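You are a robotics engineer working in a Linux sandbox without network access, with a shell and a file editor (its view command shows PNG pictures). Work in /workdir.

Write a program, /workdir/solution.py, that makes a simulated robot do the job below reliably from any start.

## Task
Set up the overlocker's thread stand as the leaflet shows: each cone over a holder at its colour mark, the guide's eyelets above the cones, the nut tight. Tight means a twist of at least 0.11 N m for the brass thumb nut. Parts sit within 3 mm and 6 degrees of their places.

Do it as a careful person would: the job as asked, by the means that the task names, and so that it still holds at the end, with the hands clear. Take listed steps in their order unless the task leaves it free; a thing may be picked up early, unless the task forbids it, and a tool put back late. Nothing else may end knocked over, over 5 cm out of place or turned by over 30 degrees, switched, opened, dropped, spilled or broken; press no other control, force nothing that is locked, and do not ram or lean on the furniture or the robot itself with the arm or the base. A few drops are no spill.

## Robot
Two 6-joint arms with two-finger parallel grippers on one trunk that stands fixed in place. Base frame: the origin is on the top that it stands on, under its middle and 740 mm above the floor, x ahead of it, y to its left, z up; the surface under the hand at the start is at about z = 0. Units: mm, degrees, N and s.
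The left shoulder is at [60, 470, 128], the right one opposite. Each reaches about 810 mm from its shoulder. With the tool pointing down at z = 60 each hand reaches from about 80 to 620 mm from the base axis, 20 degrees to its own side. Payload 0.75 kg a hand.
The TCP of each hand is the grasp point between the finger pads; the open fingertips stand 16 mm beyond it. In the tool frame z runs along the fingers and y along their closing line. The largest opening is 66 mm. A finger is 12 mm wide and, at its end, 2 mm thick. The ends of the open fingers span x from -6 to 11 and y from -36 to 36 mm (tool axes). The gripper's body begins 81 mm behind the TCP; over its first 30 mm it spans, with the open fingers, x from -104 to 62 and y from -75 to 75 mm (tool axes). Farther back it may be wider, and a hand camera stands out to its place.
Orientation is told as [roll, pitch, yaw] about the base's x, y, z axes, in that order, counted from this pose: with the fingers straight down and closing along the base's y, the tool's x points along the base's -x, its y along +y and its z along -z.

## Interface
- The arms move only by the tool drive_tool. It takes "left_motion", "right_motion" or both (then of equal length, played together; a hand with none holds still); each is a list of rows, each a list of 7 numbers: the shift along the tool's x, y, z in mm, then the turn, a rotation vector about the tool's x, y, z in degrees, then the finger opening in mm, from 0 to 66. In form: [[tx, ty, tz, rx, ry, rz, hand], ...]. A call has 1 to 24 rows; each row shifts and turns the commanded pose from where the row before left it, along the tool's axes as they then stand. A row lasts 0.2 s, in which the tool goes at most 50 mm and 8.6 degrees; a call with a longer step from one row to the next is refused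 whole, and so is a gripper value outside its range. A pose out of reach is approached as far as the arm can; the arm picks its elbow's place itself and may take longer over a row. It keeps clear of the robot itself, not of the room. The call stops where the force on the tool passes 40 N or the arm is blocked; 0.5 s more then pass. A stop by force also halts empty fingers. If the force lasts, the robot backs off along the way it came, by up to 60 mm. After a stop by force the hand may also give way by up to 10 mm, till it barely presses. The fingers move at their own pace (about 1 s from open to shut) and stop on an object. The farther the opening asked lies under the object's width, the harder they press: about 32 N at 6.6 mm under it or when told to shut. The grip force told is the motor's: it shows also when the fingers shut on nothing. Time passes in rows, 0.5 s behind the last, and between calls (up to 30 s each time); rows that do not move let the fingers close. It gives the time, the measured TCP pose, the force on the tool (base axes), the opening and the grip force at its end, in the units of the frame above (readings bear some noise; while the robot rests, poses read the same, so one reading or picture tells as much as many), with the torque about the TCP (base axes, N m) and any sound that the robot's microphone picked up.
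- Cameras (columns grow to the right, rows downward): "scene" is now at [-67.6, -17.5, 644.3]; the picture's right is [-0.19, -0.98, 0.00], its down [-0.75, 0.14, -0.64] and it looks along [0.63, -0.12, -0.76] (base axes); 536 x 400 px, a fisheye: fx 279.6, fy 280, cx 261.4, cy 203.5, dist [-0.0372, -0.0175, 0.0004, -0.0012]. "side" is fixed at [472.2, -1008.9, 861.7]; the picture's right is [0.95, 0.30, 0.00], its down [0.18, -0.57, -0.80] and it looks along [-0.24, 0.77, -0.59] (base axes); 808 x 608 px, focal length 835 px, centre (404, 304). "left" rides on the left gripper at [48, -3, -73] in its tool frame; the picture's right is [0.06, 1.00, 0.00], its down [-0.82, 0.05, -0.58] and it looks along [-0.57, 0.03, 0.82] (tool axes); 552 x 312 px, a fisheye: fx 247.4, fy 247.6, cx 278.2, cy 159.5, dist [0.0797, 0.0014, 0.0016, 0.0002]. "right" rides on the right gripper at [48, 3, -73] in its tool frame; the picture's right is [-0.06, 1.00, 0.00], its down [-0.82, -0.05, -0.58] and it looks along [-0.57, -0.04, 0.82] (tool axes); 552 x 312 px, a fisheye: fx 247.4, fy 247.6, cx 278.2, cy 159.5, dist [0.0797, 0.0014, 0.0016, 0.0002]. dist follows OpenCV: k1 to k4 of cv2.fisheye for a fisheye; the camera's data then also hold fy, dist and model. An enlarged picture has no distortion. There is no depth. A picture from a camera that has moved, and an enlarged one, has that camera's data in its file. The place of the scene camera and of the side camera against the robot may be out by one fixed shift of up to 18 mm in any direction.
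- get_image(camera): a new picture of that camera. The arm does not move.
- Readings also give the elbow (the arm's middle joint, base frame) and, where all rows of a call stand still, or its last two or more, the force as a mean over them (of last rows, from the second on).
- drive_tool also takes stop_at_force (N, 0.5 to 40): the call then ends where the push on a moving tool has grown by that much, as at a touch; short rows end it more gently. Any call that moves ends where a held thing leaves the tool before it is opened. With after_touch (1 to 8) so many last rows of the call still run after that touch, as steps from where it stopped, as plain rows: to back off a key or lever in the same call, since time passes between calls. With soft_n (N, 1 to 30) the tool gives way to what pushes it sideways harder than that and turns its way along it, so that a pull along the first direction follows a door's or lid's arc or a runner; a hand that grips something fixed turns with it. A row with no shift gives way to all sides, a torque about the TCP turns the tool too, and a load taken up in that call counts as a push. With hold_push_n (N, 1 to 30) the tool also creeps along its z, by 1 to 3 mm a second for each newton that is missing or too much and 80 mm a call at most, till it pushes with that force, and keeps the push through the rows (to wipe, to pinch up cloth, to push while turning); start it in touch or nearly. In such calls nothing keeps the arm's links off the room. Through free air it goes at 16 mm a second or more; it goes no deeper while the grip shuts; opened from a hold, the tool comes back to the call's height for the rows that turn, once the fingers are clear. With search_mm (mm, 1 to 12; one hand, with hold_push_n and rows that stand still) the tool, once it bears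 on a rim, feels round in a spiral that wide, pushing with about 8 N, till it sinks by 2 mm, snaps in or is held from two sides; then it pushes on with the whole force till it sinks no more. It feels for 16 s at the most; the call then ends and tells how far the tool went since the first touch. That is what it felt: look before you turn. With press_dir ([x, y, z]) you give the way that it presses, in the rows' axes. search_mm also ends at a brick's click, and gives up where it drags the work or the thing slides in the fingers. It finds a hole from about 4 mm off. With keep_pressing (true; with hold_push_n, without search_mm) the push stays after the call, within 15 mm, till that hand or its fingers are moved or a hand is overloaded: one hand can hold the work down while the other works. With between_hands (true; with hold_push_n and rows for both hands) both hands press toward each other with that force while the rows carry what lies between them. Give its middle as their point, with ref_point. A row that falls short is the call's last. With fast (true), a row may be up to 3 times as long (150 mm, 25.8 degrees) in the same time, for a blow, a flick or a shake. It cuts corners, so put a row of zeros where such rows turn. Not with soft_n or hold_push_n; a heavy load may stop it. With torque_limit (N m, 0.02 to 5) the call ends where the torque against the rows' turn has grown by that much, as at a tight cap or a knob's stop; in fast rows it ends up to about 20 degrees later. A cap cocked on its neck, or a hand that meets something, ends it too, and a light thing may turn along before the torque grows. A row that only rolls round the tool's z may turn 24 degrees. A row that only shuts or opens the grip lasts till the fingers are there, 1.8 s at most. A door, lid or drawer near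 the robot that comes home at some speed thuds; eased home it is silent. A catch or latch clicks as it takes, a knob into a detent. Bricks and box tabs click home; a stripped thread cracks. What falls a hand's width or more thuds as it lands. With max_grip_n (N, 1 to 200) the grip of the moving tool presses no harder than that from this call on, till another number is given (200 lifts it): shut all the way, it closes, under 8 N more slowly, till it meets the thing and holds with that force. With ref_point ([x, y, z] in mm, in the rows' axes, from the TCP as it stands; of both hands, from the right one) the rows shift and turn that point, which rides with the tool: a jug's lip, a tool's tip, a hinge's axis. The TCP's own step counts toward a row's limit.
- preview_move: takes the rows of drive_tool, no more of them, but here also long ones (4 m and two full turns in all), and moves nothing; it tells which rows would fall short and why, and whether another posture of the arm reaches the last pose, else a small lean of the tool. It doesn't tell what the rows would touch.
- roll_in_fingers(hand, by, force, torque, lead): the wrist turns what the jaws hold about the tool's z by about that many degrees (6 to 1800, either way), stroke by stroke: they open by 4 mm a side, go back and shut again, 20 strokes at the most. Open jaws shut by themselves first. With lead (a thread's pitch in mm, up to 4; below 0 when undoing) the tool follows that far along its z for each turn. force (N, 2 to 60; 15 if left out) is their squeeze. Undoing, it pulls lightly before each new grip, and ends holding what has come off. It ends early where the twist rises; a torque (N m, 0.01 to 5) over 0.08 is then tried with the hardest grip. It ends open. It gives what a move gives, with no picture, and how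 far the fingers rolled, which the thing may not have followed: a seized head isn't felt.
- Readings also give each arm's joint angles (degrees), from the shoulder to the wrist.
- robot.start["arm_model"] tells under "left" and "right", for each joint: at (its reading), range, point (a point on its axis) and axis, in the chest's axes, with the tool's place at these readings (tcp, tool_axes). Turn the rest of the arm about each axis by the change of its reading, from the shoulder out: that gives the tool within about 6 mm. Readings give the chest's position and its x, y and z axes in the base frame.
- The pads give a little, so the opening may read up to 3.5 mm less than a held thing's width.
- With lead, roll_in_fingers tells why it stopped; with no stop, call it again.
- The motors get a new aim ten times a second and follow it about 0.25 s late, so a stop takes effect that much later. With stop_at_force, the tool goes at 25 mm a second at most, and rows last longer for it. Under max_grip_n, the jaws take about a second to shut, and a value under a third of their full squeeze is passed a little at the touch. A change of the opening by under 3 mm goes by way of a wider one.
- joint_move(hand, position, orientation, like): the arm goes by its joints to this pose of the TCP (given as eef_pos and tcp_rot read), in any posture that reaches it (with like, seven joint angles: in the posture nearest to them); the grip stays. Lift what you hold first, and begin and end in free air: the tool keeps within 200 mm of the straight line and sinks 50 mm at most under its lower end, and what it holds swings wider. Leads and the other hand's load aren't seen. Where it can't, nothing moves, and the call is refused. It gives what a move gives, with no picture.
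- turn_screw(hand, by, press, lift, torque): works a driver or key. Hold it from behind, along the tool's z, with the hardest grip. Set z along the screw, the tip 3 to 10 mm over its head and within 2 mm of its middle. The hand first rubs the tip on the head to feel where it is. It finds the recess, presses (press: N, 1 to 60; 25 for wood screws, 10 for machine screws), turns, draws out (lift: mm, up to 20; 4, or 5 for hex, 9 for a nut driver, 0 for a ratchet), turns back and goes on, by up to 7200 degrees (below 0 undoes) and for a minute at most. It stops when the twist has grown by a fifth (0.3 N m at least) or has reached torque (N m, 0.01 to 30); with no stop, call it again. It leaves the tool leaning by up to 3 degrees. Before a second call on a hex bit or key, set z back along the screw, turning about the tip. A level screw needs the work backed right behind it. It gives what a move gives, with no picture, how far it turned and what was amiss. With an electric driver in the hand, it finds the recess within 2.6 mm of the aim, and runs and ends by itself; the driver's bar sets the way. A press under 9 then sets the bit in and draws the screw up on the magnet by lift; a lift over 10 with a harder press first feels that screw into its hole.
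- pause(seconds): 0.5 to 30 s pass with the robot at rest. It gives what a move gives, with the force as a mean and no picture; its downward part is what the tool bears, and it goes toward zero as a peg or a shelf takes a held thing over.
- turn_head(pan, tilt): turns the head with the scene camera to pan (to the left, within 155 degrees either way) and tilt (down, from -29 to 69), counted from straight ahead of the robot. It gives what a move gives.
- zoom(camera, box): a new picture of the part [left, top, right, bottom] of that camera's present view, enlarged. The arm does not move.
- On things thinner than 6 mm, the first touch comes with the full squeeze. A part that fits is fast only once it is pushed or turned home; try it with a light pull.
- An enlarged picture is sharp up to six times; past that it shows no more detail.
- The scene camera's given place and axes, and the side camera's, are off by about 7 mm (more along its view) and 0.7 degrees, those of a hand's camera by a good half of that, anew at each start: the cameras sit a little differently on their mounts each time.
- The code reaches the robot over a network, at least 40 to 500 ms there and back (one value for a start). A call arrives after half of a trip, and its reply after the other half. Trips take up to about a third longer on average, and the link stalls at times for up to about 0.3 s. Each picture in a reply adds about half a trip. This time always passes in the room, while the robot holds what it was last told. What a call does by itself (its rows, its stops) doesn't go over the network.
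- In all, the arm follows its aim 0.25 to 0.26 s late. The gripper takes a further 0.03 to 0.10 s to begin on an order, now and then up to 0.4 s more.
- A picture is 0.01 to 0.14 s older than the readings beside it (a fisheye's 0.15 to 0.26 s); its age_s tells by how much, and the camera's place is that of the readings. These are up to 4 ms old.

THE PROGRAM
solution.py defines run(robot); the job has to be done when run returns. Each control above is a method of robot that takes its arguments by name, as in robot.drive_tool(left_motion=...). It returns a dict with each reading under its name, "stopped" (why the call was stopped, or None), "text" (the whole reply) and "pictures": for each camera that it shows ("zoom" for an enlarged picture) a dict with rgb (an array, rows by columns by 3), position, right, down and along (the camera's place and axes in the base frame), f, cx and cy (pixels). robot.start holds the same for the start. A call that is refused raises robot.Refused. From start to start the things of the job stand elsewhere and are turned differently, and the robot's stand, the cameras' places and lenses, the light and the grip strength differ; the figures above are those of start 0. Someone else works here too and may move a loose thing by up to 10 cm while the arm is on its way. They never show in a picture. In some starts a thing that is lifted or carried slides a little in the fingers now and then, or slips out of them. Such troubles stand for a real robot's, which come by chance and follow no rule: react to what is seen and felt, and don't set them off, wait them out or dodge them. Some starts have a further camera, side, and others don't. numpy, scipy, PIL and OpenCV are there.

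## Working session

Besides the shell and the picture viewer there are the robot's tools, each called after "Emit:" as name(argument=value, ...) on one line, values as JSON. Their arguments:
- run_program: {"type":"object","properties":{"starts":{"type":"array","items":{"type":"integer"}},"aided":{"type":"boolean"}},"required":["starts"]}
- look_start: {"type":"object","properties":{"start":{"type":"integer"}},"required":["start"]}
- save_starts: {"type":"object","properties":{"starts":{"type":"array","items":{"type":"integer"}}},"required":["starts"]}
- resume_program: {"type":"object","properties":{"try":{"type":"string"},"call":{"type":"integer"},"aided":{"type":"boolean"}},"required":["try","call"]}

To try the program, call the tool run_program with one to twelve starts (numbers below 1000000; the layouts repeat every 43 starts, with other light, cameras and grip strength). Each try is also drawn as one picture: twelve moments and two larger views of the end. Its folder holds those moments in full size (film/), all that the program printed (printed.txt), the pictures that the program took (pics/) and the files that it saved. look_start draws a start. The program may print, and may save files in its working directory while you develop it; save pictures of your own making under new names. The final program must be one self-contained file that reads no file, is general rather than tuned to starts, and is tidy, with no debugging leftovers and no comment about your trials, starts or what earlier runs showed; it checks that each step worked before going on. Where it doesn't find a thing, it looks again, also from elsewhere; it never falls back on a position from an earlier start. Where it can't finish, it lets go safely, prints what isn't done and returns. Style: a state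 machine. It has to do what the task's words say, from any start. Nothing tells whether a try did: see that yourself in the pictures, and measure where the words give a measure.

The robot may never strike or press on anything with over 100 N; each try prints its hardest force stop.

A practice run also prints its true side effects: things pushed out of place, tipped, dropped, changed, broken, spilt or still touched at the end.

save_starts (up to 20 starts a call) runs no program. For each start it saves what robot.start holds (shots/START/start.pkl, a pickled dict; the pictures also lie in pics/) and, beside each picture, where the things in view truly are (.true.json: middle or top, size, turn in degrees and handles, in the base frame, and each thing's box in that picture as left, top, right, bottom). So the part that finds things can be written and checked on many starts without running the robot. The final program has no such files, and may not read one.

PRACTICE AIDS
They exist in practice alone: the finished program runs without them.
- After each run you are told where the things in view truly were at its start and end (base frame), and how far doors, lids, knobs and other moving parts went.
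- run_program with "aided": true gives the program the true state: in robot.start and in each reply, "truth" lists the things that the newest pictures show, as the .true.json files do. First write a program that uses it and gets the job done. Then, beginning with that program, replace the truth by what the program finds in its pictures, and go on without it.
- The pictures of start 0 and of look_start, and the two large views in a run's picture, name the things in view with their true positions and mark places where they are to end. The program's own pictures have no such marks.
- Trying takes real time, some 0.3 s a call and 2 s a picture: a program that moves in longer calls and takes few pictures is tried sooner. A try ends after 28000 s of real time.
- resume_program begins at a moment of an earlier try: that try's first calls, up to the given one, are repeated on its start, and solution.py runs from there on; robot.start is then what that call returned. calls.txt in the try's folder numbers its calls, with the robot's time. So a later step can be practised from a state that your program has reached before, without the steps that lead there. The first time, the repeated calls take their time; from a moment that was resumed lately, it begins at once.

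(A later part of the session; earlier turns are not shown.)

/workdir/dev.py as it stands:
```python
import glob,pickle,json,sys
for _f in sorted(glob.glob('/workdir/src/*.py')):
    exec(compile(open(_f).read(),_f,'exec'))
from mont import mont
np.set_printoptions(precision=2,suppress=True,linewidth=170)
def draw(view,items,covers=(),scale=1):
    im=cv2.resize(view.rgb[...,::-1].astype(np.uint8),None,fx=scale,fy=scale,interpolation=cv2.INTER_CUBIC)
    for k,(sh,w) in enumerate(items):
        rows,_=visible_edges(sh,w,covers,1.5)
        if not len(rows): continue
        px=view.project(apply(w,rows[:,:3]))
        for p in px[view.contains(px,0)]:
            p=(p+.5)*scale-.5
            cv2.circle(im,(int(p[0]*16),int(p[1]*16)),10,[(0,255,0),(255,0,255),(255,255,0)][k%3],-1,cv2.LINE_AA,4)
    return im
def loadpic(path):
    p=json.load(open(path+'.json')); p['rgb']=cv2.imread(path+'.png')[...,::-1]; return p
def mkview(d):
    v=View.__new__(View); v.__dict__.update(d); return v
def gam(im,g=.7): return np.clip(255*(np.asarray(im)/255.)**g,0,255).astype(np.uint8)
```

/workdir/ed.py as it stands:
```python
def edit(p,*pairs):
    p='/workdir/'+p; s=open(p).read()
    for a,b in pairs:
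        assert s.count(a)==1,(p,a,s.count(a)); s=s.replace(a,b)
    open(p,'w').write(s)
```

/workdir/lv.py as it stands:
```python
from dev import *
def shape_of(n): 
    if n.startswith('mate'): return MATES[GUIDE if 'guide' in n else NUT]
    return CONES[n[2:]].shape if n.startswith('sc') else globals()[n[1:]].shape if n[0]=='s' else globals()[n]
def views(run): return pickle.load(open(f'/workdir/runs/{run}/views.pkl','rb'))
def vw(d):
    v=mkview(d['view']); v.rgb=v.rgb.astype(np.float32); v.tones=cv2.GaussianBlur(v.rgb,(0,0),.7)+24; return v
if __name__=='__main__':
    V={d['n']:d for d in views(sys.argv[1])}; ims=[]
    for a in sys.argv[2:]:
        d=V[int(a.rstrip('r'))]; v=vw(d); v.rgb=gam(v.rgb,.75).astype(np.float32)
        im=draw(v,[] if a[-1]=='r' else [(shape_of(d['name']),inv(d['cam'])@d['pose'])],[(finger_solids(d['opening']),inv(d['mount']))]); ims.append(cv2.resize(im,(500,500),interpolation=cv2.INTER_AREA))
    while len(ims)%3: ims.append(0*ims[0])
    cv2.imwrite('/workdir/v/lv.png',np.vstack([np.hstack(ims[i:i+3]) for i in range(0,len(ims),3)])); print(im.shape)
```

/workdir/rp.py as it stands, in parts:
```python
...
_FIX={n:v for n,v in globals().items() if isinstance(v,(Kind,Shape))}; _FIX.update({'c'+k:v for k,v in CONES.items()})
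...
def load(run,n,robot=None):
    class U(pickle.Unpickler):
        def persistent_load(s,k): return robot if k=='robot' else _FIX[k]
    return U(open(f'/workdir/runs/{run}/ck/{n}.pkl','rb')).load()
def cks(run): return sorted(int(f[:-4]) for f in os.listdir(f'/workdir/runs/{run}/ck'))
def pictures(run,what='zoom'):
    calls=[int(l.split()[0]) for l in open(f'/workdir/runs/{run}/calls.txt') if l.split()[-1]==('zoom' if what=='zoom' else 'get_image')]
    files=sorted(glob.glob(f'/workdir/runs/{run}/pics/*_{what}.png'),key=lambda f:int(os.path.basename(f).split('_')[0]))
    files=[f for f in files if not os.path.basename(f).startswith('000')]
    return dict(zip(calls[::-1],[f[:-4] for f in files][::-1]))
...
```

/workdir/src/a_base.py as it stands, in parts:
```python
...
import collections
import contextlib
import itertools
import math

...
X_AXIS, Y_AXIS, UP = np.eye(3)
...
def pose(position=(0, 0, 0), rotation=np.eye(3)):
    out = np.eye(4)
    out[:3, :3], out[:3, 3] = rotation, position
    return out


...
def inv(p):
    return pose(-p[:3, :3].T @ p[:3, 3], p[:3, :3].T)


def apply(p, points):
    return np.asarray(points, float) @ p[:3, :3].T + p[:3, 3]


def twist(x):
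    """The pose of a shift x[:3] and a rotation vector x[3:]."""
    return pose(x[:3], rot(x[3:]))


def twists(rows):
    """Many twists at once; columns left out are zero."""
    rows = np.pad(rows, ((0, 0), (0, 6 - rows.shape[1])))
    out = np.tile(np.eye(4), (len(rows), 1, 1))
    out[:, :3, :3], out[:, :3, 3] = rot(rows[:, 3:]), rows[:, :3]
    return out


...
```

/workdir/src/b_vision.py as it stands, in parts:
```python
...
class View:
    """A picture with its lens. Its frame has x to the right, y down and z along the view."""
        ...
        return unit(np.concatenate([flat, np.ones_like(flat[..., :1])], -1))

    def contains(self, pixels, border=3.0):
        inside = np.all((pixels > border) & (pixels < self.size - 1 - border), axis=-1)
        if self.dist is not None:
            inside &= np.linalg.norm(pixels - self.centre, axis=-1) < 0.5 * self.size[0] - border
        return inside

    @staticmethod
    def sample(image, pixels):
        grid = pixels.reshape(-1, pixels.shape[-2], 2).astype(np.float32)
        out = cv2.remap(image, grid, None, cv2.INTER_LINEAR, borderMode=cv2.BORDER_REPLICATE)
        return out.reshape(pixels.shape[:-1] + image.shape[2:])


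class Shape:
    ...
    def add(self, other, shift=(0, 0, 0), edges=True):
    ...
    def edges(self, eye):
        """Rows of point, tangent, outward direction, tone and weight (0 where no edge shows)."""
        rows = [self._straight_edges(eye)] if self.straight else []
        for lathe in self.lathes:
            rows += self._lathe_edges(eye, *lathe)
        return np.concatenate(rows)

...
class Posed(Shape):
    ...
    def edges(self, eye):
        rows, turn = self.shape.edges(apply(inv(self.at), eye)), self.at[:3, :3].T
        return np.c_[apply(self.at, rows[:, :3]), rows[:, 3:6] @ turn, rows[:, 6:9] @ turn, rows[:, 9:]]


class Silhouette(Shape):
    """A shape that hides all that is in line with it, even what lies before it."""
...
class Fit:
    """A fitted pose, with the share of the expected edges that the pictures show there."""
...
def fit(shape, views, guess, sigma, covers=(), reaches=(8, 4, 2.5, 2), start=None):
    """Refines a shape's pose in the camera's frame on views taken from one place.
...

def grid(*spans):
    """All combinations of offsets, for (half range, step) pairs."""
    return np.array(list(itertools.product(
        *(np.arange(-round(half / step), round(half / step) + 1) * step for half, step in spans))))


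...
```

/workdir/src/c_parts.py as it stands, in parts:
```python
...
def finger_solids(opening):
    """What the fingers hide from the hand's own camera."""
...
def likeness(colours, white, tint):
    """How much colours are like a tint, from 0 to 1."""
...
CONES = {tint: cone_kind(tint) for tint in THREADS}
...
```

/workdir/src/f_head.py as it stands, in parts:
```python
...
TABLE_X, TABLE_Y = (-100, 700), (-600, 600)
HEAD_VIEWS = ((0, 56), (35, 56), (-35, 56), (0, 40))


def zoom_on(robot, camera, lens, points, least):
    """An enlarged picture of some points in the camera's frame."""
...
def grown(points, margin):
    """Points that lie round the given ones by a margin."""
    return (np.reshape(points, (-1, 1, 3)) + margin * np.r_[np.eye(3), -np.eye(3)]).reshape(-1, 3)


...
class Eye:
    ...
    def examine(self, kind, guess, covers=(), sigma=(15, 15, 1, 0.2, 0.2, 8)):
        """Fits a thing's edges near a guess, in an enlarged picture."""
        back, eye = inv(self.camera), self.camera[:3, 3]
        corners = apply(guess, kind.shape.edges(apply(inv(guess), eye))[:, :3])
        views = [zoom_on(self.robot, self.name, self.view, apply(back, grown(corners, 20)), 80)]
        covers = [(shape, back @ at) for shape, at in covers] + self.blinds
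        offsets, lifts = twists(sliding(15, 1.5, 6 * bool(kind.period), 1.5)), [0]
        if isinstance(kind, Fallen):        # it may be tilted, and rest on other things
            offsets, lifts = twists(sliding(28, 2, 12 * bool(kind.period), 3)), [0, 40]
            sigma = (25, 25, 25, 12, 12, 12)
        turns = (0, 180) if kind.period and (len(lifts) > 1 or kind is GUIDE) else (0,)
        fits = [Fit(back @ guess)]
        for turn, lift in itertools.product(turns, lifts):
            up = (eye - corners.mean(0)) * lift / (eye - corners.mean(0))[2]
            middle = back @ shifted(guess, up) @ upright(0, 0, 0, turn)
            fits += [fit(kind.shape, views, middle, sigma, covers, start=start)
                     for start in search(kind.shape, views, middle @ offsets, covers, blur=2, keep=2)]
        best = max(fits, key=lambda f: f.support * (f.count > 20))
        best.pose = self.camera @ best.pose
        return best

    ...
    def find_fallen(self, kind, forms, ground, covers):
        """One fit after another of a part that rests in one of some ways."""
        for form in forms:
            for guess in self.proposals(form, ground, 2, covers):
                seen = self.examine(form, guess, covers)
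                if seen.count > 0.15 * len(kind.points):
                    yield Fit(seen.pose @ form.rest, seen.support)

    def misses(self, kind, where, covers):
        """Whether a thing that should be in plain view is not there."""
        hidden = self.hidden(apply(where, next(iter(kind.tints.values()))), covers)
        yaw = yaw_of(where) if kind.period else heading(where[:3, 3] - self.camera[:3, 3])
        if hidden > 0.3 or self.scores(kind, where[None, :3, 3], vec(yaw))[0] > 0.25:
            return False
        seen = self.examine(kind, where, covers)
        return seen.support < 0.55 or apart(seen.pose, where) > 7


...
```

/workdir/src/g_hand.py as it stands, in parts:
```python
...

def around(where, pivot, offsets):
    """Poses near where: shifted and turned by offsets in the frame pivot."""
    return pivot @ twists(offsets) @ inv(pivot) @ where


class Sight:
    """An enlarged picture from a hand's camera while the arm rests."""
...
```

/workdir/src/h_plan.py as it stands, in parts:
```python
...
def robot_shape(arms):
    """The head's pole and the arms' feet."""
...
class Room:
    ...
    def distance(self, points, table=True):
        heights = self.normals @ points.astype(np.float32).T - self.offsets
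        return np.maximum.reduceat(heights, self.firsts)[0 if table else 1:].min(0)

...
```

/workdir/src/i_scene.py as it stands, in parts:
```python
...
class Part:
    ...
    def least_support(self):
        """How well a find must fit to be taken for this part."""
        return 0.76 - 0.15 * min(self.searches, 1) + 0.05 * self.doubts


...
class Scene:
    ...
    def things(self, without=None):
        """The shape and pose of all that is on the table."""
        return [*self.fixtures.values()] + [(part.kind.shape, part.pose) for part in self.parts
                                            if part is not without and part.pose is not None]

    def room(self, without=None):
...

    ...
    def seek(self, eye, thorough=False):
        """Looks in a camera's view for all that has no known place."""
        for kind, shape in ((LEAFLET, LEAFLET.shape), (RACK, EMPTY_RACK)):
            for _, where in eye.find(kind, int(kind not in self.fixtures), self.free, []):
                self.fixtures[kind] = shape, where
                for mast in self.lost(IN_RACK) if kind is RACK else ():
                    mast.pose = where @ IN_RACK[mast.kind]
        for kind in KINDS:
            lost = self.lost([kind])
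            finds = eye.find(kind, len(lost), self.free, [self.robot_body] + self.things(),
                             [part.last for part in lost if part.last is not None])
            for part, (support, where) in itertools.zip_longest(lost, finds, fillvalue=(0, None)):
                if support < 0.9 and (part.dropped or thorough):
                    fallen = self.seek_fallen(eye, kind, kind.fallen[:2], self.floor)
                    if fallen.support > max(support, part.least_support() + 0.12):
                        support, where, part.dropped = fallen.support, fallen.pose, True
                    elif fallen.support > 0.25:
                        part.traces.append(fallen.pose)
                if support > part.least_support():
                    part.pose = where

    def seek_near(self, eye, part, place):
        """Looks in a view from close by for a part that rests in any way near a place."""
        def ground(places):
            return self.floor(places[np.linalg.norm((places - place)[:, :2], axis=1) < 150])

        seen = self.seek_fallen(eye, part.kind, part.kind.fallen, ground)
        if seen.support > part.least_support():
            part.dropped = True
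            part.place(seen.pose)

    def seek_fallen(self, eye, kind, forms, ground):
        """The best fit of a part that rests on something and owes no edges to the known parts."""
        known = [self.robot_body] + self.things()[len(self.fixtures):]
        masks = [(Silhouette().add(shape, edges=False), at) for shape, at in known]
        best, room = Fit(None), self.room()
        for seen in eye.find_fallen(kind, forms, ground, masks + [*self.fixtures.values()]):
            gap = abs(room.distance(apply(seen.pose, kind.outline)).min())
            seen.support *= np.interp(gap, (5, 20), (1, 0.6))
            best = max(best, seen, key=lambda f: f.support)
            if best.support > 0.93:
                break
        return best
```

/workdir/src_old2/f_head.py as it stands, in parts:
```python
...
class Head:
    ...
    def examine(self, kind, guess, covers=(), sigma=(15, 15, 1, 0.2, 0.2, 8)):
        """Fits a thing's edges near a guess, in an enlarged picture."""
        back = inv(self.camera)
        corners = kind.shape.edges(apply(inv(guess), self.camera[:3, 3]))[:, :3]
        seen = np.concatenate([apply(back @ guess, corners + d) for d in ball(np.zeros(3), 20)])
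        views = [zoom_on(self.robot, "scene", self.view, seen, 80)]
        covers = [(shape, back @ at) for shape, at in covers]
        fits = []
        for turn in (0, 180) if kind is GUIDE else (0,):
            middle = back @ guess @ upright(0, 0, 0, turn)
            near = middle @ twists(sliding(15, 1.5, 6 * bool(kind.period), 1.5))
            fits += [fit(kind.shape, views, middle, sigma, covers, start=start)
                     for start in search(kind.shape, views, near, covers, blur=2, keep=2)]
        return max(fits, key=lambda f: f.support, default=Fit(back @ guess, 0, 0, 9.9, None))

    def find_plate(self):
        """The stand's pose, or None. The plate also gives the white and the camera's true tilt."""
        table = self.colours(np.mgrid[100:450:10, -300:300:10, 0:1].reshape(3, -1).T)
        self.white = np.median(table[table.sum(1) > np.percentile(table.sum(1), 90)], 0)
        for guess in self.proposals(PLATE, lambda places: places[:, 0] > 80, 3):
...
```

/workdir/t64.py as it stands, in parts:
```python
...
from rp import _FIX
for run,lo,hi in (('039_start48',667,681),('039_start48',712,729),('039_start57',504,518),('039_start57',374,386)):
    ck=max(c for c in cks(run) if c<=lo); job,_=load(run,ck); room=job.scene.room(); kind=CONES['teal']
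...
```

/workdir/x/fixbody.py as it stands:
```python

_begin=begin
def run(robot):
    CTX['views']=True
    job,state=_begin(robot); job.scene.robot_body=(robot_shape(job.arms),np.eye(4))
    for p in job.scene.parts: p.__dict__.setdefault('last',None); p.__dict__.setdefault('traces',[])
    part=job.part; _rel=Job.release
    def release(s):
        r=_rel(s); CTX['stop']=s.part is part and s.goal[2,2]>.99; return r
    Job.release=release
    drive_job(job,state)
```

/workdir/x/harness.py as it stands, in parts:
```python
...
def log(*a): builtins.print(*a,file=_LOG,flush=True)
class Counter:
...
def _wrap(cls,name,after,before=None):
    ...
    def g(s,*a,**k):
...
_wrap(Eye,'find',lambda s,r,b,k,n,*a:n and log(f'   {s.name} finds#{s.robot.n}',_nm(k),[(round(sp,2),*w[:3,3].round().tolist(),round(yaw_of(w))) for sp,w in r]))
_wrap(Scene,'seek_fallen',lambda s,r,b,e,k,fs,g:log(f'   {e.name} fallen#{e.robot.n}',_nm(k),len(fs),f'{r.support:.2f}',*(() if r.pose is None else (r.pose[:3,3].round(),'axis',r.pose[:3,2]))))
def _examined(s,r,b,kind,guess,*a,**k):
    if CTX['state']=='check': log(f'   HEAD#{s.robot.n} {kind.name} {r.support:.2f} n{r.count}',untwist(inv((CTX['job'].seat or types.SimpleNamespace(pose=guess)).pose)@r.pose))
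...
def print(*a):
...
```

```bash
cd /workdir && python3 t64.py 2>&1 | head -30; cat > t78.py <<'E'
from rp import *
from rp import _FIX
from lv import views
ims=[]
for run,lo,hi in (('039_start48',667,681),('039_start57',504,518)):
    P=pictures(run); ds=[d for d in views(run) if 'eye' in d and lo<d['n']<=hi]
    G={}
    for h in ('left','right','scene'):
        for n,p in pictures(run,h).items(): pass
    for d in sorted(ds,key=lambda d:-d['support'])[:3]:
        v=View(loadpic(P[d['n']])); f=_FIX[d['name'][1:]]
        ims.append(cv2.resize(draw(v,[(f.shape,inv(d['cam'])@d['pose'])]),(460,460))); cv2.putText(ims[-1],f"{d['n']} {d['name']} {d['support']:.2f}",(5,20),0,.6,(255,255,255),2)
cv2.imwrite('v/a.png',np.vstack([np.hstack(ims[:3]),np.hstack(ims[3:])]))
E
python3 t78.py
```

```text
039_start48 671 scteal_lying0 0.17 [305.  30.  16.] -14 [300.  43.  13.] [0.04 0.04 1.  ] -13.4
039_start48 672 scteal_lying0 0.12 [310.  90.  16.] 22 [310. 104.  18.] [-0.02 -0.01  1.  ] -7.8
039_start48 673 scteal_lying1 0.44 [305.  30.  16.] -70 [297. 101.  93.] [ 0.14 -0.99 -0.1 ] 0.2
039_start48 674 scteal_lying1 0.27 [325. 100.  16.] 40 [323. 126.  83.] [-0.89 -0.46 -0.08] -7.8
039_start48 675 scteal_lying2 0.59 [285.  60.  16.] -80 [268.  19.  90.] [-0.1   0.96  0.24] 8.9
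039_start48 676 scteal_lying2 0.22 [315.  10.  16.] -50 [305. -21.  84.] [-0.53  0.79  0.29] 2.5
039_start48 677 scteal_lying3 0.47 [280.  80.  16.] 90 [281.   4.  68.] [ 0.07  0.92 -0.38] -11.8
039_start48 678 scteal_lying3 0.27 [295.  35.  16.] -50 [268. 112.  83.] [ 0.45 -0.77 -0.46] -3.1
039_start48 679 scteal_lying4 0.25 [285.  45.  16.] 130 [264.  77.  78.] [ 0.52 -0.62  0.59] 1.1
039_start48 680 scteal_lying4 0.56 [270.  90.  16.] 80 [294.  89.  46.] [-0.28 -0.63  0.72] -5.3
039_start48 681 scteal_lying6 0.57 [280.  70.  16.] 80 [267.  52. 103.] [ 0.01  0.68 -0.73] -5.6
039_start48 716 scteal_lying0 0.26 [250.  65.   0.] 152 [255.  36.  -2.] [-0.03  0.    1.  ] -5.3
039_start48 717 scteal_lying0 0.23 [255.  20.  16.] 175 [264.  36.  13.] [-0. -0.  1.] -3.3
039_start48 718 scteal_lying1 0.3 [250.  85.   0.] 70 [298. 111.  72.] [-0.52 -0.85 -0.09] -0.6
039_start48 719 scteal_lying1 0.28 [250.  40.  16.] -100 [276. 118.  52.] [-0.37 -0.92 -0.16] -9.7
039_start48 720 scteal_lying2 0.46 [250.  80.   0.] 20 [223.  36.  34.] [0.86 0.45 0.25] -8.6
039_start48 721 scteal_lying2 0.29 [255.  35.  16.] -70 [292.   6.  48.] [-0.34  0.91  0.23] -8.5
039_start48 722 scteal_lying3 0.44 [250.  85.   0.] 70 [243.  30.  71.] [ 0.49  0.77 -0.42] -13.7
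039_start48 723 scteal_lying3 0.31 [250.  40.  16.] -100 [275.  10. 112.] [ 0.34  0.84 -0.42] -4.5
039_start48 724 scteal_lying4 0.64 [245.  70.   0.] -110 [303.  91.  50.] [-0.38 -0.62  0.69] -11.0
039_start48 725 scteal_lying4 0.32 [260.  25.  16.] -60 [258.  71.  38.] [ 0.43 -0.65  0.62] -10.1
039_start48 726 scteal_lying5 0.48 [250.  45.   0.] 80 [260.  78.  18.] [-0.05 -0.47  0.88] -12.6
039_start48 727 scteal_lying5 0.17 [275.  85.  16.] -60 [294.  83.  67.] [ 0.16 -0.42  0.89] 8.6
039_start48 728 scteal_lying6 0.47 [255.  75.  16.] 90 [267.  28. 106.] [ 0.09  0.66 -0.74] -14.8
039_start48 729 scteal_lying6 0.38 [260.  25.  16.] -90 [252.  17. 105.] [ 0.14  0.69 -0.71] -12.3
039_start57 508 scteal_lying0 0.4 [260. -20.  16.] 51 [281. -21.  16.] [0.   0.02 1.  ] -15.9
039_start57 509 scteal_lying0 0.21 [390.  -5.   0.] 15 [373.  12.  39.] [0.   0.02 1.  ] 1.0
039_start57 510 scteal_lying1 0.65 [265.  -5.  16.] -100 [278.  68.  91.] [-0.08 -0.99 -0.11] 9.0
039_start57 511 scteal_lying1 0.4 [320. -15.  16.] -60 [294.  17.  44.] [ 0.59 -0.8  -0.07] -16.7
039_start57 512 scteal_lying2 0.34 [310.  60.  16.] 60 [314.  81.  84.] [-0.39 -0.88  0.27] -0.1
```

View /workdir/v/a.png

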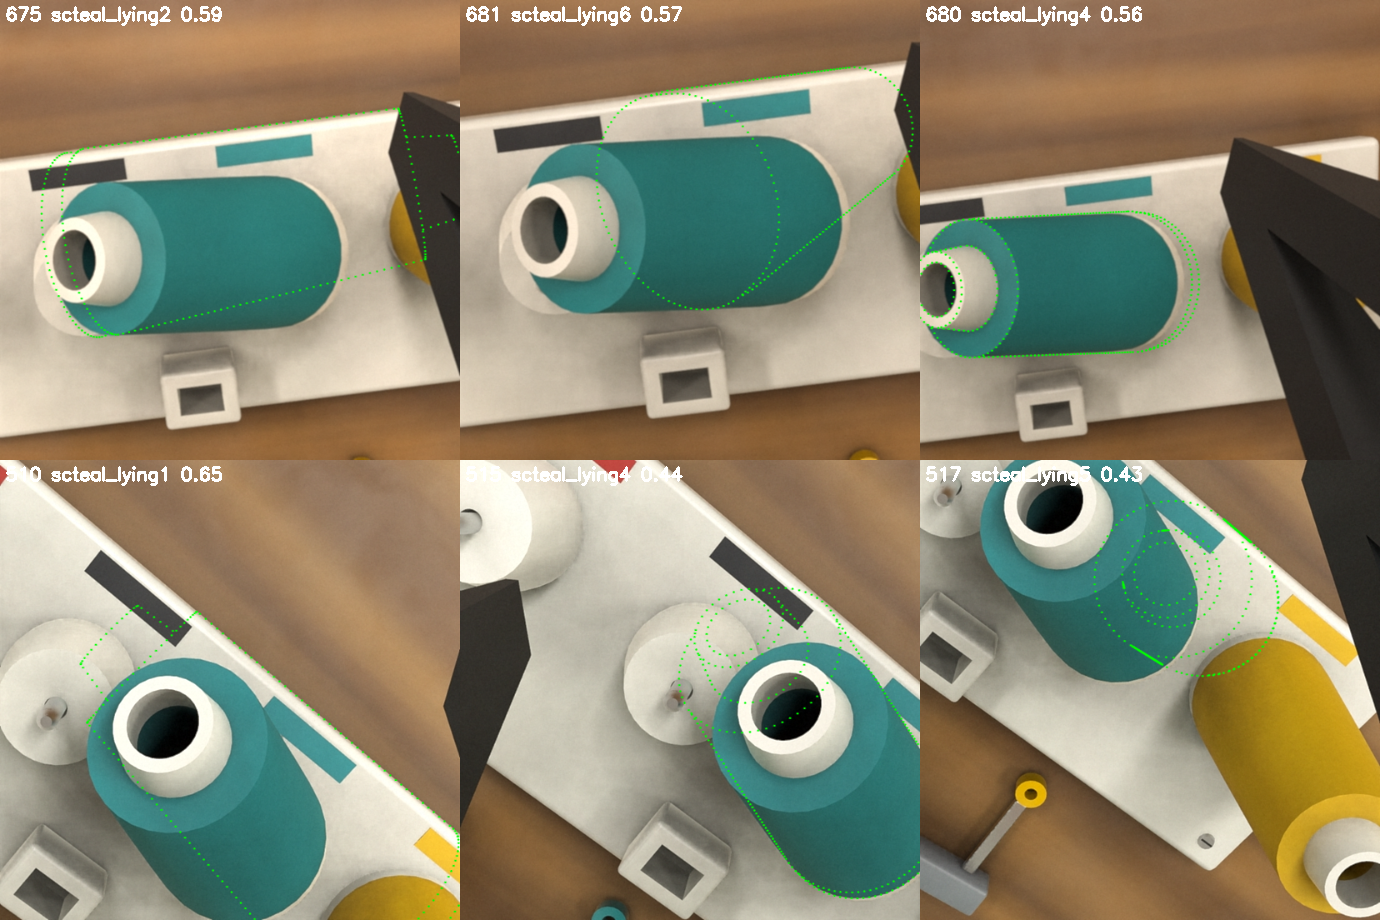

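```bash
cd /workdir && cat > t79.py <<'E'
from rp import *
from rp import _FIX
from lv import views
import time
def polish(shape,views,best,covers,ends,reaches,ang):
    for _ in range(4):
        w=best.pose; starts=[w]
        for end in ends:
            p=pose(apply(w,end))
            starts+=[p@twist(np.r_[0,0,0,s*ang*a])@inv(p)@w for a in np.eye(3) for s in (1,-1)]
        new=max((fit(shape,views,s,(25,25,25,12,12,12),covers,reaches) for s in starts),key=lambda f:f.support*(f.count>20))
        if new.support<best.support+.03: break
        best=new
    return best
for run,lo,hi in (('039_start48',667,681),('039_start48',712,729),('039_start57',504,518),('039_start57',374,386)):
    ck=max(c for c in cks(run) if c<=lo); job,_=load(run,ck); room=job.scene.room(); kind=CONES['teal']; P=pictures(run); sc=job.scene
    known=[sc.robot_body]+sc.things()[len(sc.fixtures):]
    masks=[(Silhouette().add(s,edges=False),a) for s,a in known]+[*sc.fixtures.values()]
    for d in views(run):
        if 'eye' in d and lo<d['n']<=hi:
            f=_FIX[d['name'][1:]]; v=View(loadpic(P[d['n']])); back=inv(d['cam'])
            cov=[(s,back@a) for s,a in masks]
            if d['eye']!='scene': cov+=[(finger_solids(66),inv([a for a in job.arms if a.hand==d['eye']][0].mount))]
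            o=f"{run} {d['n']} {d['name'][-6:]} {d['support']:.2f}"
            for reaches,ang in (((20,10,5,2.5,2),15),):
                t=time.time(); b=polish(f.shape,[v],Fit(back@d['pose'],d['support']),cov,apply(f.rest,[0*UP,kind.spine]),reaches,ang); p=d['cam']@b.pose@f.rest
                o+=f" | {b.support:.2f} n{b.count} {p[:3,3].round()} {p[:3,2]} {time.time()-t:.1f}s"
            print(o)
E
python3 t79.py
```

```text
039_start48 671 lying0 0.17 | 0.35 n76 [317.  36.  -1.] [-0.33  0.12  0.94] 2.6s
039_start48 672 lying0 0.12 | 0.21 n75 [309. 106.  26.] [-0.07 -0.53  0.85] 2.8s
039_start48 673 lying1 0.44 | 0.44 n0 [297. 101.  93.] [ 0.14 -0.99 -0.1 ] 0.8s
039_start48 674 lying1 0.27 | 0.43 n34 [323. 114. 109.] [-0.87  0.02 -0.49] 2.0s
039_start48 675 lying2 0.59 | 0.59 n0 [268.  19.  90.] [-0.1   0.96  0.24] 0.7s
039_start48 676 lying2 0.22 | 0.22 n0 [305. -21.  84.] [-0.53  0.79  0.29] 0.8s
039_start48 677 lying3 0.47 | 0.54 n55 [284.  -4.  46.] [ 0.03  0.99 -0.12] 1.4s
039_start48 678 lying3 0.27 | 0.27 n0 [268. 112.  83.] [ 0.45 -0.77 -0.46] 0.7s
039_start48 679 lying4 0.25 | 0.25 n0 [264.  77.  78.] [ 0.52 -0.62  0.59] 0.8s
039_start48 680 lying4 0.56 | 0.95 n136 [295.  82.  40.] [-0.29 -0.56  0.77] 1.6s
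039_start48 681 lying6 0.57 | 0.57 n0 [267.  52. 103.] [ 0.01  0.68 -0.73] 0.7s
039_start48 716 lying0 0.26 | 0.26 n0 [255.  36.  -2.] [-0.03  0.    1.  ] 0.8s
039_start48 717 lying0 0.23 | 0.32 n97 [265.  36.  13.] [ 0.19 -0.15  0.97] 1.5s
039_start48 718 lying1 0.30 | 0.54 n79 [315.  79. 114.] [-0.71 -0.5  -0.49] 2.1s
039_start48 719 lying1 0.28 | 0.48 n53 [324.  92.  95.] [-0.69 -0.47 -0.55] 2.9s
039_start48 720 lying2 0.46 | 0.60 n142 [238.  42.  47.] [0.65 0.16 0.74] 1.5s
039_start48 721 lying2 0.29 | 0.53 n47 [302.  -5.  50.] [-0.07  1.   -0.04] 2.4s
039_start48 722 lying3 0.44 | 0.44 n0 [243.  30.  71.] [ 0.49  0.77 -0.42] 0.6s
039_start48 723 lying3 0.31 | 0.59 n77 [277.  22. 126.] [ 0.48  0.77 -0.43] 2.0s
039_start48 724 lying4 0.64 | 0.99 n216 [293.  86.  43.] [-0.29 -0.58  0.76] 1.5s
039_start48 725 lying4 0.32 | 0.32 n0 [258.  71.  38.] [ 0.43 -0.65  0.62] 0.8s
039_start48 726 lying5 0.48 | 0.99 n218 [292.  86.  43.] [-0.29 -0.57  0.77] 1.6s
039_start48 727 lying5 0.17 | 0.57 n116 [274.  59.  66.] [ 0.34 -0.19  0.92] 2.2s
039_start48 728 lying6 0.47 | 0.51 n86 [267.  28. 106.] [ 0.1   0.67 -0.74] 1.2s
039_start48 729 lying6 0.38 | 0.38 n0 [252.  17. 105.] [ 0.14  0.69 -0.71] 0.6s
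039_start57 508 lying0 0.40 | 0.54 n109 [282. -26.  14.] [-0.14  0.26  0.95] 2.5s
039_start57 509 lying0 0.21 | 0.57 n46 [393.  22.  53.] [-0.49  0.37  0.79] 3.0s
039_start57 510 lying1 0.65 | 0.71 n62 [277.  70.  96.] [-0.08 -0.99 -0.14] 1.5s
039_start57 511 lying1 0.40 | 0.40 n0 [294.  17.  44.] [ 0.59 -0.8  -0.07] 0.5s
039_start57 512 lying2 0.34 | 0.49 n84 [278.  75.  91.] [-0.11 -0.88  0.47] 2.0s
039_start57 513 lying3 0.42 | 0.66 n63 [281. -52.  42.] [-0.09  0.99 -0.08] 2.4s
039_start57 514 lying3 0.36 | 0.41 n84 [404.  23.  58.] [-0.88 -0.3  -0.36] 1.6s
039_start57 515 lying4 0.44 | 0.55 n87 [281.  31.  27.] [-0.12 -0.64  0.76] 1.6s
039_start57 516 lying5 0.34 | 0.45 n109 [321.  -2.  23.] [-0.3  -0.23  0.93] 1.6s
039_start57 517 lying5 0.43 | 0.47 n77 [280.  66.  40.] [-0.13 -0.52  0.84] 1.5s
039_start57 518 lying6 0.36 | 0.49 n72 [279. -50.  88.] [-0.06  0.78 -0.62] 1.5s
039_start57 378 lying0 0.37 | 0.50 n58 [282.  -6.   8.] [-0.12  0.1   0.99] 1.5s
039_start57 379 lying0 0.23 | 0.36 n47 [377. -57.  65.] [0.2  0.02 0.98] 2.3s
039_start57 380 lying1 0.50 | 0.55 n21 [200.  10. 109.] [ 0.97 -0.12 -0.2 ] 0.9s
039_start57 381 lying1 0.29 | 0.29 n0 [434.  19.  70.] [-0.9  -0.43 -0.09] 0.8s
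039_start57 382 lying2 0.25 | 0.34 n42 [346. -12.  75.] [ 0.82 -0.2   0.54] 1.4s
039_start57 383 lying3 0.62 | 0.62 n0 [220. -12. 119.] [ 0.83  0.24 -0.49] 0.6s
039_start57 384 lying3 0.26 | 0.37 n46 [420.  14. 112.] [-0.78 -0.39 -0.5 ] 2.4s
039_start57 385 lying5 0.48 | 0.48 n0 [280.   5.  72.] [-0.12  0.52  0.84] 0.6s
039_start57 386 lying5 0.49 | 0.55 n64 [281.  45.  39.] [-0.12 -0.44  0.89] 1.4s
```

```bash
cd /workdir && cat > t80.py <<'E'
from rp import *
from rp import _FIX
from lv import views
import time,copy
def tinted(v,white,tint):
    t=copy.copy(v); m=cv2.GaussianBlur(np.float32(likeness(v.tones-24,white,tint)),(0,0),2)
    t.tones=np.dstack([50+200*np.minimum(m*3,1)]*3).astype(np.float32); return t
def polish(shape,v,tv,best,covers,ends,mode):
    sg=(25,25,25,12,12,12)
    for _ in range(3):
        w=best.pose; starts=[w]
        for end in ends:
            p=pose(apply(w,end))
            starts+=[p@twist(np.r_[0,0,0,s*20*a])@inv(p)@w for a in np.eye(3) for s in (1,-1)]
        fits=[]
        for s in starts:
            s=fit(shape,[tv],s,sg,covers,mode).pose
            fits.append(fit(shape,[v],s,sg,covers,(10,5,2.5,2)))
        new=max(fits,key=lambda f:f.support*(f.count>20))
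        if new.support<best.support+.03: break
        best=new
    return best
for run,lo,hi in (('039_start57',504,518),('039_start57',374,386),('039_start48',667,681)):
    ck=max(c for c in cks(run) if c<=lo); job,_=load(run,ck); room=job.scene.room(); kind=CONES['teal']; P=pictures(run); sc=job.scene
    known=[sc.robot_body]+sc.things()[len(sc.fixtures):]
    masks=[(Silhouette().add(s,edges=False),a) for s,a in known]+[*sc.fixtures.values()]
    for d in views(run):
        if 'eye' in d and lo<d['n']<=hi:
            f=_FIX[d['name'][1:]]; v=View(loadpic(P[d['n']])); back=inv(d['cam'])
            px=v.rgb.reshape(-1,3); white=np.median(px[px.sum(1)>np.percentile(px.sum(1),85)],0); tv=tinted(v,white,'teal')
            cov=[(s,back@a) for s,a in masks]
            if d['eye']!='scene': cov+=[(finger_solids(66),inv([a for a in job.arms if a.hand==d['eye']][0].mount))]
            o=f"{run} {d['n']} {d['name'][-6:]} {d['support']:.2f}"
            for mode,c in (((50,30,16),cov),((50,30,16),cov[len(known):])):
                t=time.time(); b=polish(f.shape,v,tv,Fit(back@d['pose'],0),c,apply(f.rest,[0*UP,kind.spine]),mode); p=d['cam']@b.pose@f.rest
                o+=f" | {b.support:.2f} n{b.count} {p[:3,3].round()} {p[:3,2]} {time.time()-t:.1f}s"
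            print(o)
E
python3 t80.py
```

```text
039_start57 508 lying0 0.40 | 0.44 n85 [282. -34.  15.] [-0.14  0.4   0.91] 2.5s | 0.92 n205 [299.  35.  41.] [-0.27 -0.53  0.8 ] 3.2s
039_start57 509 lying0 0.21 | 0.64 n60 [395.  24.  49.] [-0.52  0.14  0.84] 3.0s | 0.36 n99 [393.  21.  38.] [ 0.01 -0.19  0.98] 1.8s
039_start57 510 lying1 0.65 | 0.67 n67 [278.  70.  91.] [-0.08 -1.   -0.04] 1.8s | 0.50 n48 [267.  55. 186.] [ 0.06 -0.71 -0.7 ] 1.9s
039_start57 511 lying1 0.40 | 0.75 n56 [286.  -0.  55.] [ 0.2  -0.05 -0.98] 3.5s | 0.44 n68 [289. -41. 129.] [ 0.51 -0.24 -0.82] 2.4s
039_start57 512 lying2 0.34 | 0.40 n96 [301.  76. 104.] [-0.08 -0.92  0.38] 2.7s | 0.44 n100 [288.  70. 130.] [ 0.23 -0.94 -0.24] 3.3s
039_start57 513 lying3 0.42 | 0.56 n57 [278. -40.  36.] [ 0.41  0.9  -0.18] 2.0s | 0.45 n99 [279. -49.  84.] [-0.07  0.86 -0.51] 2.4s
039_start57 514 lying3 0.36 | 0.46 n66 [407.  23.  45.] [-0.97  0.02 -0.22] 2.2s | 0.46 n122 [399.  23.  74.] [-0.86 -0.3  -0.4 ] 1.6s
039_start57 515 lying4 0.44 | 0.95 n208 [299.  36.  42.] [-0.27 -0.52  0.81] 3.5s | 0.94 n259 [299.  37.  42.] [-0.27 -0.53  0.8 ] 2.7s
039_start57 516 lying5 0.34 | 0.71 n196 [299.  37.  41.] [-0.27 -0.53  0.81] 3.2s | 0.52 n177 [299.  36.  42.] [-0.27 -0.46  0.85] 2.7s
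039_start57 517 lying5 0.43 | 0.66 n72 [305.  52.   5.] [-0.24 -0.41  0.88] 2.7s | 0.70 n231 [299.  37.  42.] [-0.26 -0.49  0.83] 2.7s
039_start57 518 lying6 0.36 | 0.80 n65 [287.  -0.  56.] [ 0.08  0.49 -0.87] 2.0s | 0.38 n98 [279. -47.  82.] [-0.01  0.85 -0.53] 1.5s
039_start57 378 lying0 0.37 | 0.55 n48 [311.  21.  13.] [-0.27 -0.31  0.91] 2.2s | 0.36 n80 [286. -51.  41.] [-0.14  0.16  0.98] 2.5s
039_start57 379 lying0 0.23 | 0.48 n67 [ 357. -101.  121.] [-0.5   0.43  0.75] 2.7s | 0.65 n85 [397. -39.  43.] [-0.25 -0.92  0.31] 1.5s
039_start57 380 lying1 0.50 | 0.53 n32 [220. -19. 112.] [ 0.83  0.35 -0.43] 1.7s | 0.39 n41 [210. -19. 135.] [ 0.86  0.19 -0.47] 1.2s
039_start57 381 lying1 0.29 | 0.30 n63 [425.  39.  85.] [-0.76 -0.6  -0.25] 2.4s | 0.42 n58 [429. -23. 125.] [-0.92  0.01 -0.39] 2.3s
039_start57 382 lying2 0.25 | 0.52 n71 [346. -23.  77.] [0.89 0.01 0.47] 3.0s | 0.37 n72 [351.  -6.  63.] [ 0.85 -0.15  0.5 ] 1.5s
039_start57 383 lying3 0.62 | 0.62 n35 [220. -12. 118.] [ 0.83  0.25 -0.5 ] 1.4s | 0.43 n47 [220.  -8. 127.] [ 0.82  0.17 -0.55] 1.3s
039_start57 384 lying3 0.26 | 0.34 n48 [439. -37. 113.] [-0.92  0.02 -0.39] 2.0s | 0.40 n43 [422. -32. 146.] [-0.79  0.1  -0.6 ] 2.3s
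039_start57 385 lying5 0.48 | 0.49 n21 [309.   7.  84.] [-0.32  0.54  0.78] 1.2s | 0.49 n34 [244. -47. 154.] [0.18 0.51 0.84] 1.3s
039_start57 386 lying5 0.49 | 0.52 n77 [303.  41.  30.] [-0.28 -0.37  0.89] 1.6s | 0.98 n303 [299.  35.  41.] [-0.27 -0.53  0.8 ] 2.4s
039_start48 671 lying0 0.17 | 0.76 n99 [285.  20.  47.] [-0.16  0.62  0.77] 3.4s | 0.48 n132 [287.  21.  42.] [-0.17  0.57  0.8 ] 2.6s
039_start48 672 lying0 0.12 | 0.67 n53 [283.   8.  48.] [-0.12  0.71  0.69] 3.0s | 0.59 n43 [352.  94.  -4.] [-0.33  0.52  0.79] 1.9s
039_start48 673 lying1 0.44 | 0.52 n47 [279. 105. 137.] [-0.1  -0.86 -0.51] 2.7s | 0.46 n76 [276. 100. 149.] [-0.07 -0.78 -0.62] 1.5s
039_start48 674 lying1 0.27 | 0.31 n32 [309. 134.  92.] [-0.79 -0.57  0.21] 1.9s | 0.37 n101 [344.  80.  83.] [-0.87  0.02 -0.5 ] 1.6s
039_start48 675 lying2 0.59 | 0.80 n117 [287.  19.  42.] [-0.17  0.59  0.79] 2.4s | 0.44 n82 [267.  29.  94.] [-0.07  0.81  0.58] 1.2s
039_start48 676 lying2 0.22 | 0.59 n58 [276. -29. 125.] [0.08 0.99 0.09] 3.3s | 0.34 n65 [265. -35.  80.] [0.01 1.   0.04] 2.0s
039_start48 677 lying3 0.47 | 0.55 n61 [287.  -4.  36.] [ 0.02  1.   -0.06] 2.7s | 0.41 n92 [282.  13.  67.] [ 0.1   0.82 -0.56] 1.3s
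039_start48 678 lying3 0.27 | 0.63 n43 [305. 132.  79.] [ 0.43 -0.67 -0.6 ] 2.0s | 0.44 n102 [271.  76.  94.] [ 0.38 -0.47 -0.79] 1.1s
039_start48 679 lying4 0.25 | 0.28 n44 [277.  79.  49.] [ 0.61 -0.55  0.57] 1.9s | 0.29 n55 [269.  69.  93.] [ 0.57 -0.32  0.75] 1.7s
039_start48 680 lying4 0.56 | 0.90 n105 [294.  81.  43.] [-0.29 -0.61  0.74] 2.3s | 0.96 n297 [294.  84.  40.] [-0.29 -0.58  0.76] 1.8s
039_start48 681 lying6 0.57 | 0.60 n73 [267.  53. 104.] [ 0.03  0.35 -0.94] 2.8s | 0.41 n90 [268.  52.  91.] [ 0.    0.75 -0.66] 1.5s
```

```bash
cd /workdir && python3 - <<'E'
from ed import edit
edit('src/a_base.py',("import contextlib\n","import contextlib\nimport copy\n"))
edit('src/b_vision.py',("""    @staticmethod
    def sample(""","""    def showing(self, share):
        \"\"\"The same view, whose only edges are those of a map of shares from 0 to 1.\"\"\"
        view = copy.copy(self)
        view.tones = np.dstack([50 + 200 * cv2.GaussianBlur(np.float32(share), (0, 0), 2)] * 3)
        return view

    @staticmethod
    def sample("""),
("""def grid(*spans):""","""def around(where, pivot, offsets):
    \"\"\"Poses near where: shifted and turned by offsets in the frame pivot.\"\"\"
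    return pivot @ twists(offsets) @ inv(pivot) @ where


def grid(*spans):"""))
edit('src/g_hand.py',("""def around(where, pivot, offsets):
    \"\"\"Poses near where: shifted and turned by offsets in the frame pivot.\"\"\"
    return pivot @ twists(offsets) @ inv(pivot) @ where


""",""))
edit('src/f_head.py',
("""HEAD_VIEWS = ((0, 56), (35, 56), (-35, 56), (0, 40))
""","""HEAD_VIEWS = ((0, 56), (35, 56), (-35, 56), (0, 40))
FALLEN_SIGMA = (25, 25, 25, 12, 12, 12)     # how far a fallen part may be off a guess
"""),
("sigma = (25, 25, 25, 12, 12, 12)\n","sigma = FALLEN_SIGMA\n"),
("""    def misses(self, kind, where, covers):""","""    def polish(self, kind, guess, covers):
        \"\"\"Fits a part that may be far off a guess: to the patch of its colour, then to its edges.\"\"\"
        back = inv(self.camera)
        best, covers = Fit(back @ guess), [(shape, back @ at) for shape, at in covers] + self.blinds
        view = zoom_on(self.robot, self.name, self.view, apply(best.pose, grown(kind.outline, 35)), 80)
        patch = view.showing(np.minimum(3 * likeness(view.rgb, self.white, next(iter(kind.tints))), 1))
        ends = kind.height / 2 * UP + np.outer((0.5, -0.5), kind.spine)
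        swings = np.r_[np.zeros((1, 6)), 20 * np.eye(6)[3:], -20 * np.eye(6)[3:]]
        for _ in range(3):
            before, starts = best, [around(best.pose, pose(end), swings) for end in apply(best.pose, ends)]
            for start in np.concatenate(starts)[1:]:
                rough = fit(kind.shape, [patch], start, FALLEN_SIGMA, covers, (40, 24, 14)).pose
                seen = fit(kind.shape, [view], rough, FALLEN_SIGMA, covers, (10, 5, 2.5, 2))
                if seen.support > best.support and seen.count > 0.3 * len(kind.points):
                    best = seen
            if best.support < before.support + 0.03:
                break
        return Fit(self.camera @ best.pose, best.support)

    def misses(self, kind, where, covers):"""))
edit('src/i_scene.py',
("""                    fallen = self.seek_fallen(eye, kind, kind.fallen[:2], self.floor)
""","""                    fallen = self.seek_fallen(eye, kind, kind.fallen[:2], self.floor)[0]
"""),
("""        seen = self.seek_fallen(eye, part.kind, part.kind.fallen, ground)
        if seen.support > part.least_support():
""","""        fits = self.seek_fallen(eye, part.kind, part.kind.fallen, ground)
        seen = fits[0]
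        for rough in fits[:-1]:
            if seen.support < 0.85:
                fine = self.resting(part.kind, eye.polish(part.kind, rough.pose, self.things()))
                seen = fine if fine.support > 0.85 else seen
        if seen.support > part.least_support():
"""),
("""        \"\"\"The best fit of a part that rests on something and owes no edges to the known parts.\"\"\"
""","""        \"\"\"Fits of a fallen part that owe no edges to the known parts, from the best to a blank.\"\"\"
"""),
("""        best, room = Fit(None), self.room()
        for seen in eye.find_fallen(kind, forms, ground, masks + [*self.fixtures.values()]):
            gap = abs(room.distance(apply(seen.pose, kind.outline)).min())
            seen.support *= np.interp(gap, (5, 20), (1, 0.6))
            best = max(best, seen, key=lambda f: f.support)
            if best.support > 0.93:
                break
        return best
""","""        fits = []
        for seen in eye.find_fallen(kind, forms, ground, masks + [*self.fixtures.values()]):
            fits.append(self.resting(kind, seen))
            if fits[-1].support > 0.93:
                break
        return sorted(fits, key=lambda f: -f.support) + [Fit(None)]

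    def resting(self, kind, seen):
        \"\"\"The fit of a part, with less support if it floats or lies within other things.\"\"\"
        gap = abs(self.room().distance(apply(seen.pose, kind.outline)).min())
        return Fit(seen.pose, seen.support * np.interp(gap, (5, 20), (1, 0.6)))
"""))
edit('x/harness.py',("""f'{r.support:.2f}',*(() if r.pose is None else (r.pose[:3,3].round(),'axis',r.pose[:3,2]))))
""","""f'{r[0].support:.2f}',*(() if r[0].pose is None else (r[0].pose[:3,3].round(),'axis',r[0].pose[:3,2]))))
_wrap(Eye,'polish',lambda s,r,b,k,g,c:log(f'   polish#{s.robot.n}',g[:3,3].round(),g[:3,2],f'-> {r.support:.2f}',r.pose[:3,3].round(),r.pose[:3,2]))
"""))
edit('x/fixbody.py',("job.scene.robot_body=(robot_shape(job.arms),np.eye(4))","job.scene.robot_body=(robot_shape(job.arms),np.eye(4)); job.__dict__.setdefault('sag',0.0)"))
E
./build.sh x/harness.py x/fixbody.py; for r in 48 57; do grep -E "DROP|PRINT|^#.* (search|recover)" runs/039_start$r/log.txt | cut -c1-120 | tail -12; echo; done; ls runs/039_start57/ck | sort -n | tr '\n' ' '
```

```text
DROP teal cone share 0.96 [290.  76. 110.]
PRINT carry: the teal cone is not in the fingers
#480 t740 r1272 recover
PRINT check: the teal cone is not where it was put
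#493 t757 r1294 recover
#503 t760 r1321 search
#638 t987 r1725 search
DROP black cone share 0.62 [ 289. -229.  151.]
PRINT carry: the black cone is not in the fingers
#817 t1309 r2209 recover
PRINT Not done: no teal cone in its seat; no lower mast in its seat; no upper mast in its seat; no guide in its seat; no
PRINT end t1571 calls 987 seated 7 troubles {'carry': 3, 'check': 2}

DROP teal cone share 0.92 [293.  29. 110.]
PRINT carry: the teal cone is not in the fingers
#343 t549 r747 recover
PRINT check: the teal cone is not where it was put
#356 t565 r764 recover
#366 t569 r790 search
#495 t770 r1249 search
DROP black cone share 0.26 [ 102. -312.   84.]
PRINT carry: the black cone is not in the fingers
#641 t994 r1657 recover
PRINT Not done: no teal cone in its seat; no lower mast in its seat; no upper mast in its seat; no guide in its seat; no
PRINT end t1185 calls 785 seated 7 troubles {'carry': 3, 'check': 1}

62.pkl 76.pkl 99.pkl 107.pkl 119.pkl 135.pkl 143.pkl 154.pkl 169.pkl 176.pkl 187.pkl 204.pkl 211.pkl 226.pkl 246.pkl 256.pkl 270.pkl 282.pkl 296.pkl 307.pkl 322.pkl 329.pkl 343.pkl 350.pkl 356.pkl 366.pkl 495.pkl 626.pkl 641.pkl 658.pkl 671.pkl 705.pkl 727.pkl 739.pkl 748.pkl 773.pkl 785.pkl 
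```

```bash
cd /workdir && echo /workdir/runs/039_start57/ck/366.pkl > resume.txt
```

```text
(no output)
```

Emit:
resume_program(try="039_start57", call=366)

```text
start 57: the program ran to its end; ended at 1026 s after 332 calls; force stops 0; side effects: none; picture: runs/043_start57/film.png
truly, at the start (base frame, mm): white cone holder middle [158.0, 231.0, 20.0], turned -51.0 degrees; white cone holder middle [243.0, 288.0, 20.0], turned 41.0 degrees; white cone holder middle [323.0, 251.0, 20.0], turned -35.0 degrees; white cone holder middle [346.0, 355.0, 20.0], turned 5.0 degrees; yellow thread cone middle [440.0, -340.0, 55.0], turned 28.0 degrees; teal thread cone middle [148.0, -186.0, 55.0], turned 12.0 degrees; black thread cone middle [95.0, -309.0, 55.0], turned -152.0 degrees; red thread cone middle [466.0, -232.0, 55.0], turned 41.0 degrees; silver lower mast middle [440.0, 335.0, 59.0], turned -90.0 degrees; black upper mast middle [440.0, 265.0, 53.0], turned -90.0 degrees; grey thread guide middle [438.0, -37.0, 7.0], turned -87.0 degrees; brass thumb nut middle [527.0, 227.0, 6.0], turned -32.0 degrees; leaflet middle [647.0, -93.0, 133.0], turned -98.0 degrees
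truly, at the end (base frame, mm): white cone holder middle [295.0, 117.0, 36.0], turned -40.0 degrees; white cone holder middle [296.0, 39.0, 36.0], turned 20.0 degrees; white cone holder middle [295.0, -39.0, 36.0], turned -30.0 degrees; white cone holder middle [295.0, -117.0, 36.0], turned -57.0 degrees; yellow thread cone middle [295.0, 118.0, 71.0], turned 119.0 degrees; teal thread cone middle [275.0, 17.0, 86.0], turned -15.0 degrees; black thread cone middle [294.0, -39.0, 71.0], turned -157.0 degrees; red thread cone middle [294.0, -117.0, 71.0], turned 66.0 degrees; silver lower mast middle [440.0, 335.0, 59.0], turned -90.0 degrees; black upper mast middle [440.0, 265.0, 53.0], turned -90.0 degrees; grey thread guide middle [435.0, -38.0, 7.0], turned -86.0 degrees; brass thumb nut middle [527.0, 227.0, 6.0], turned -32.0 degrees
#698 Not done: no teal cone in its seat; no lower mast in its seat; no upper mast in its seat; no guide in its seat; no nut in its seat; the nut is not tight
#698 end t1023 calls 698 seated 7 troubles {}
```

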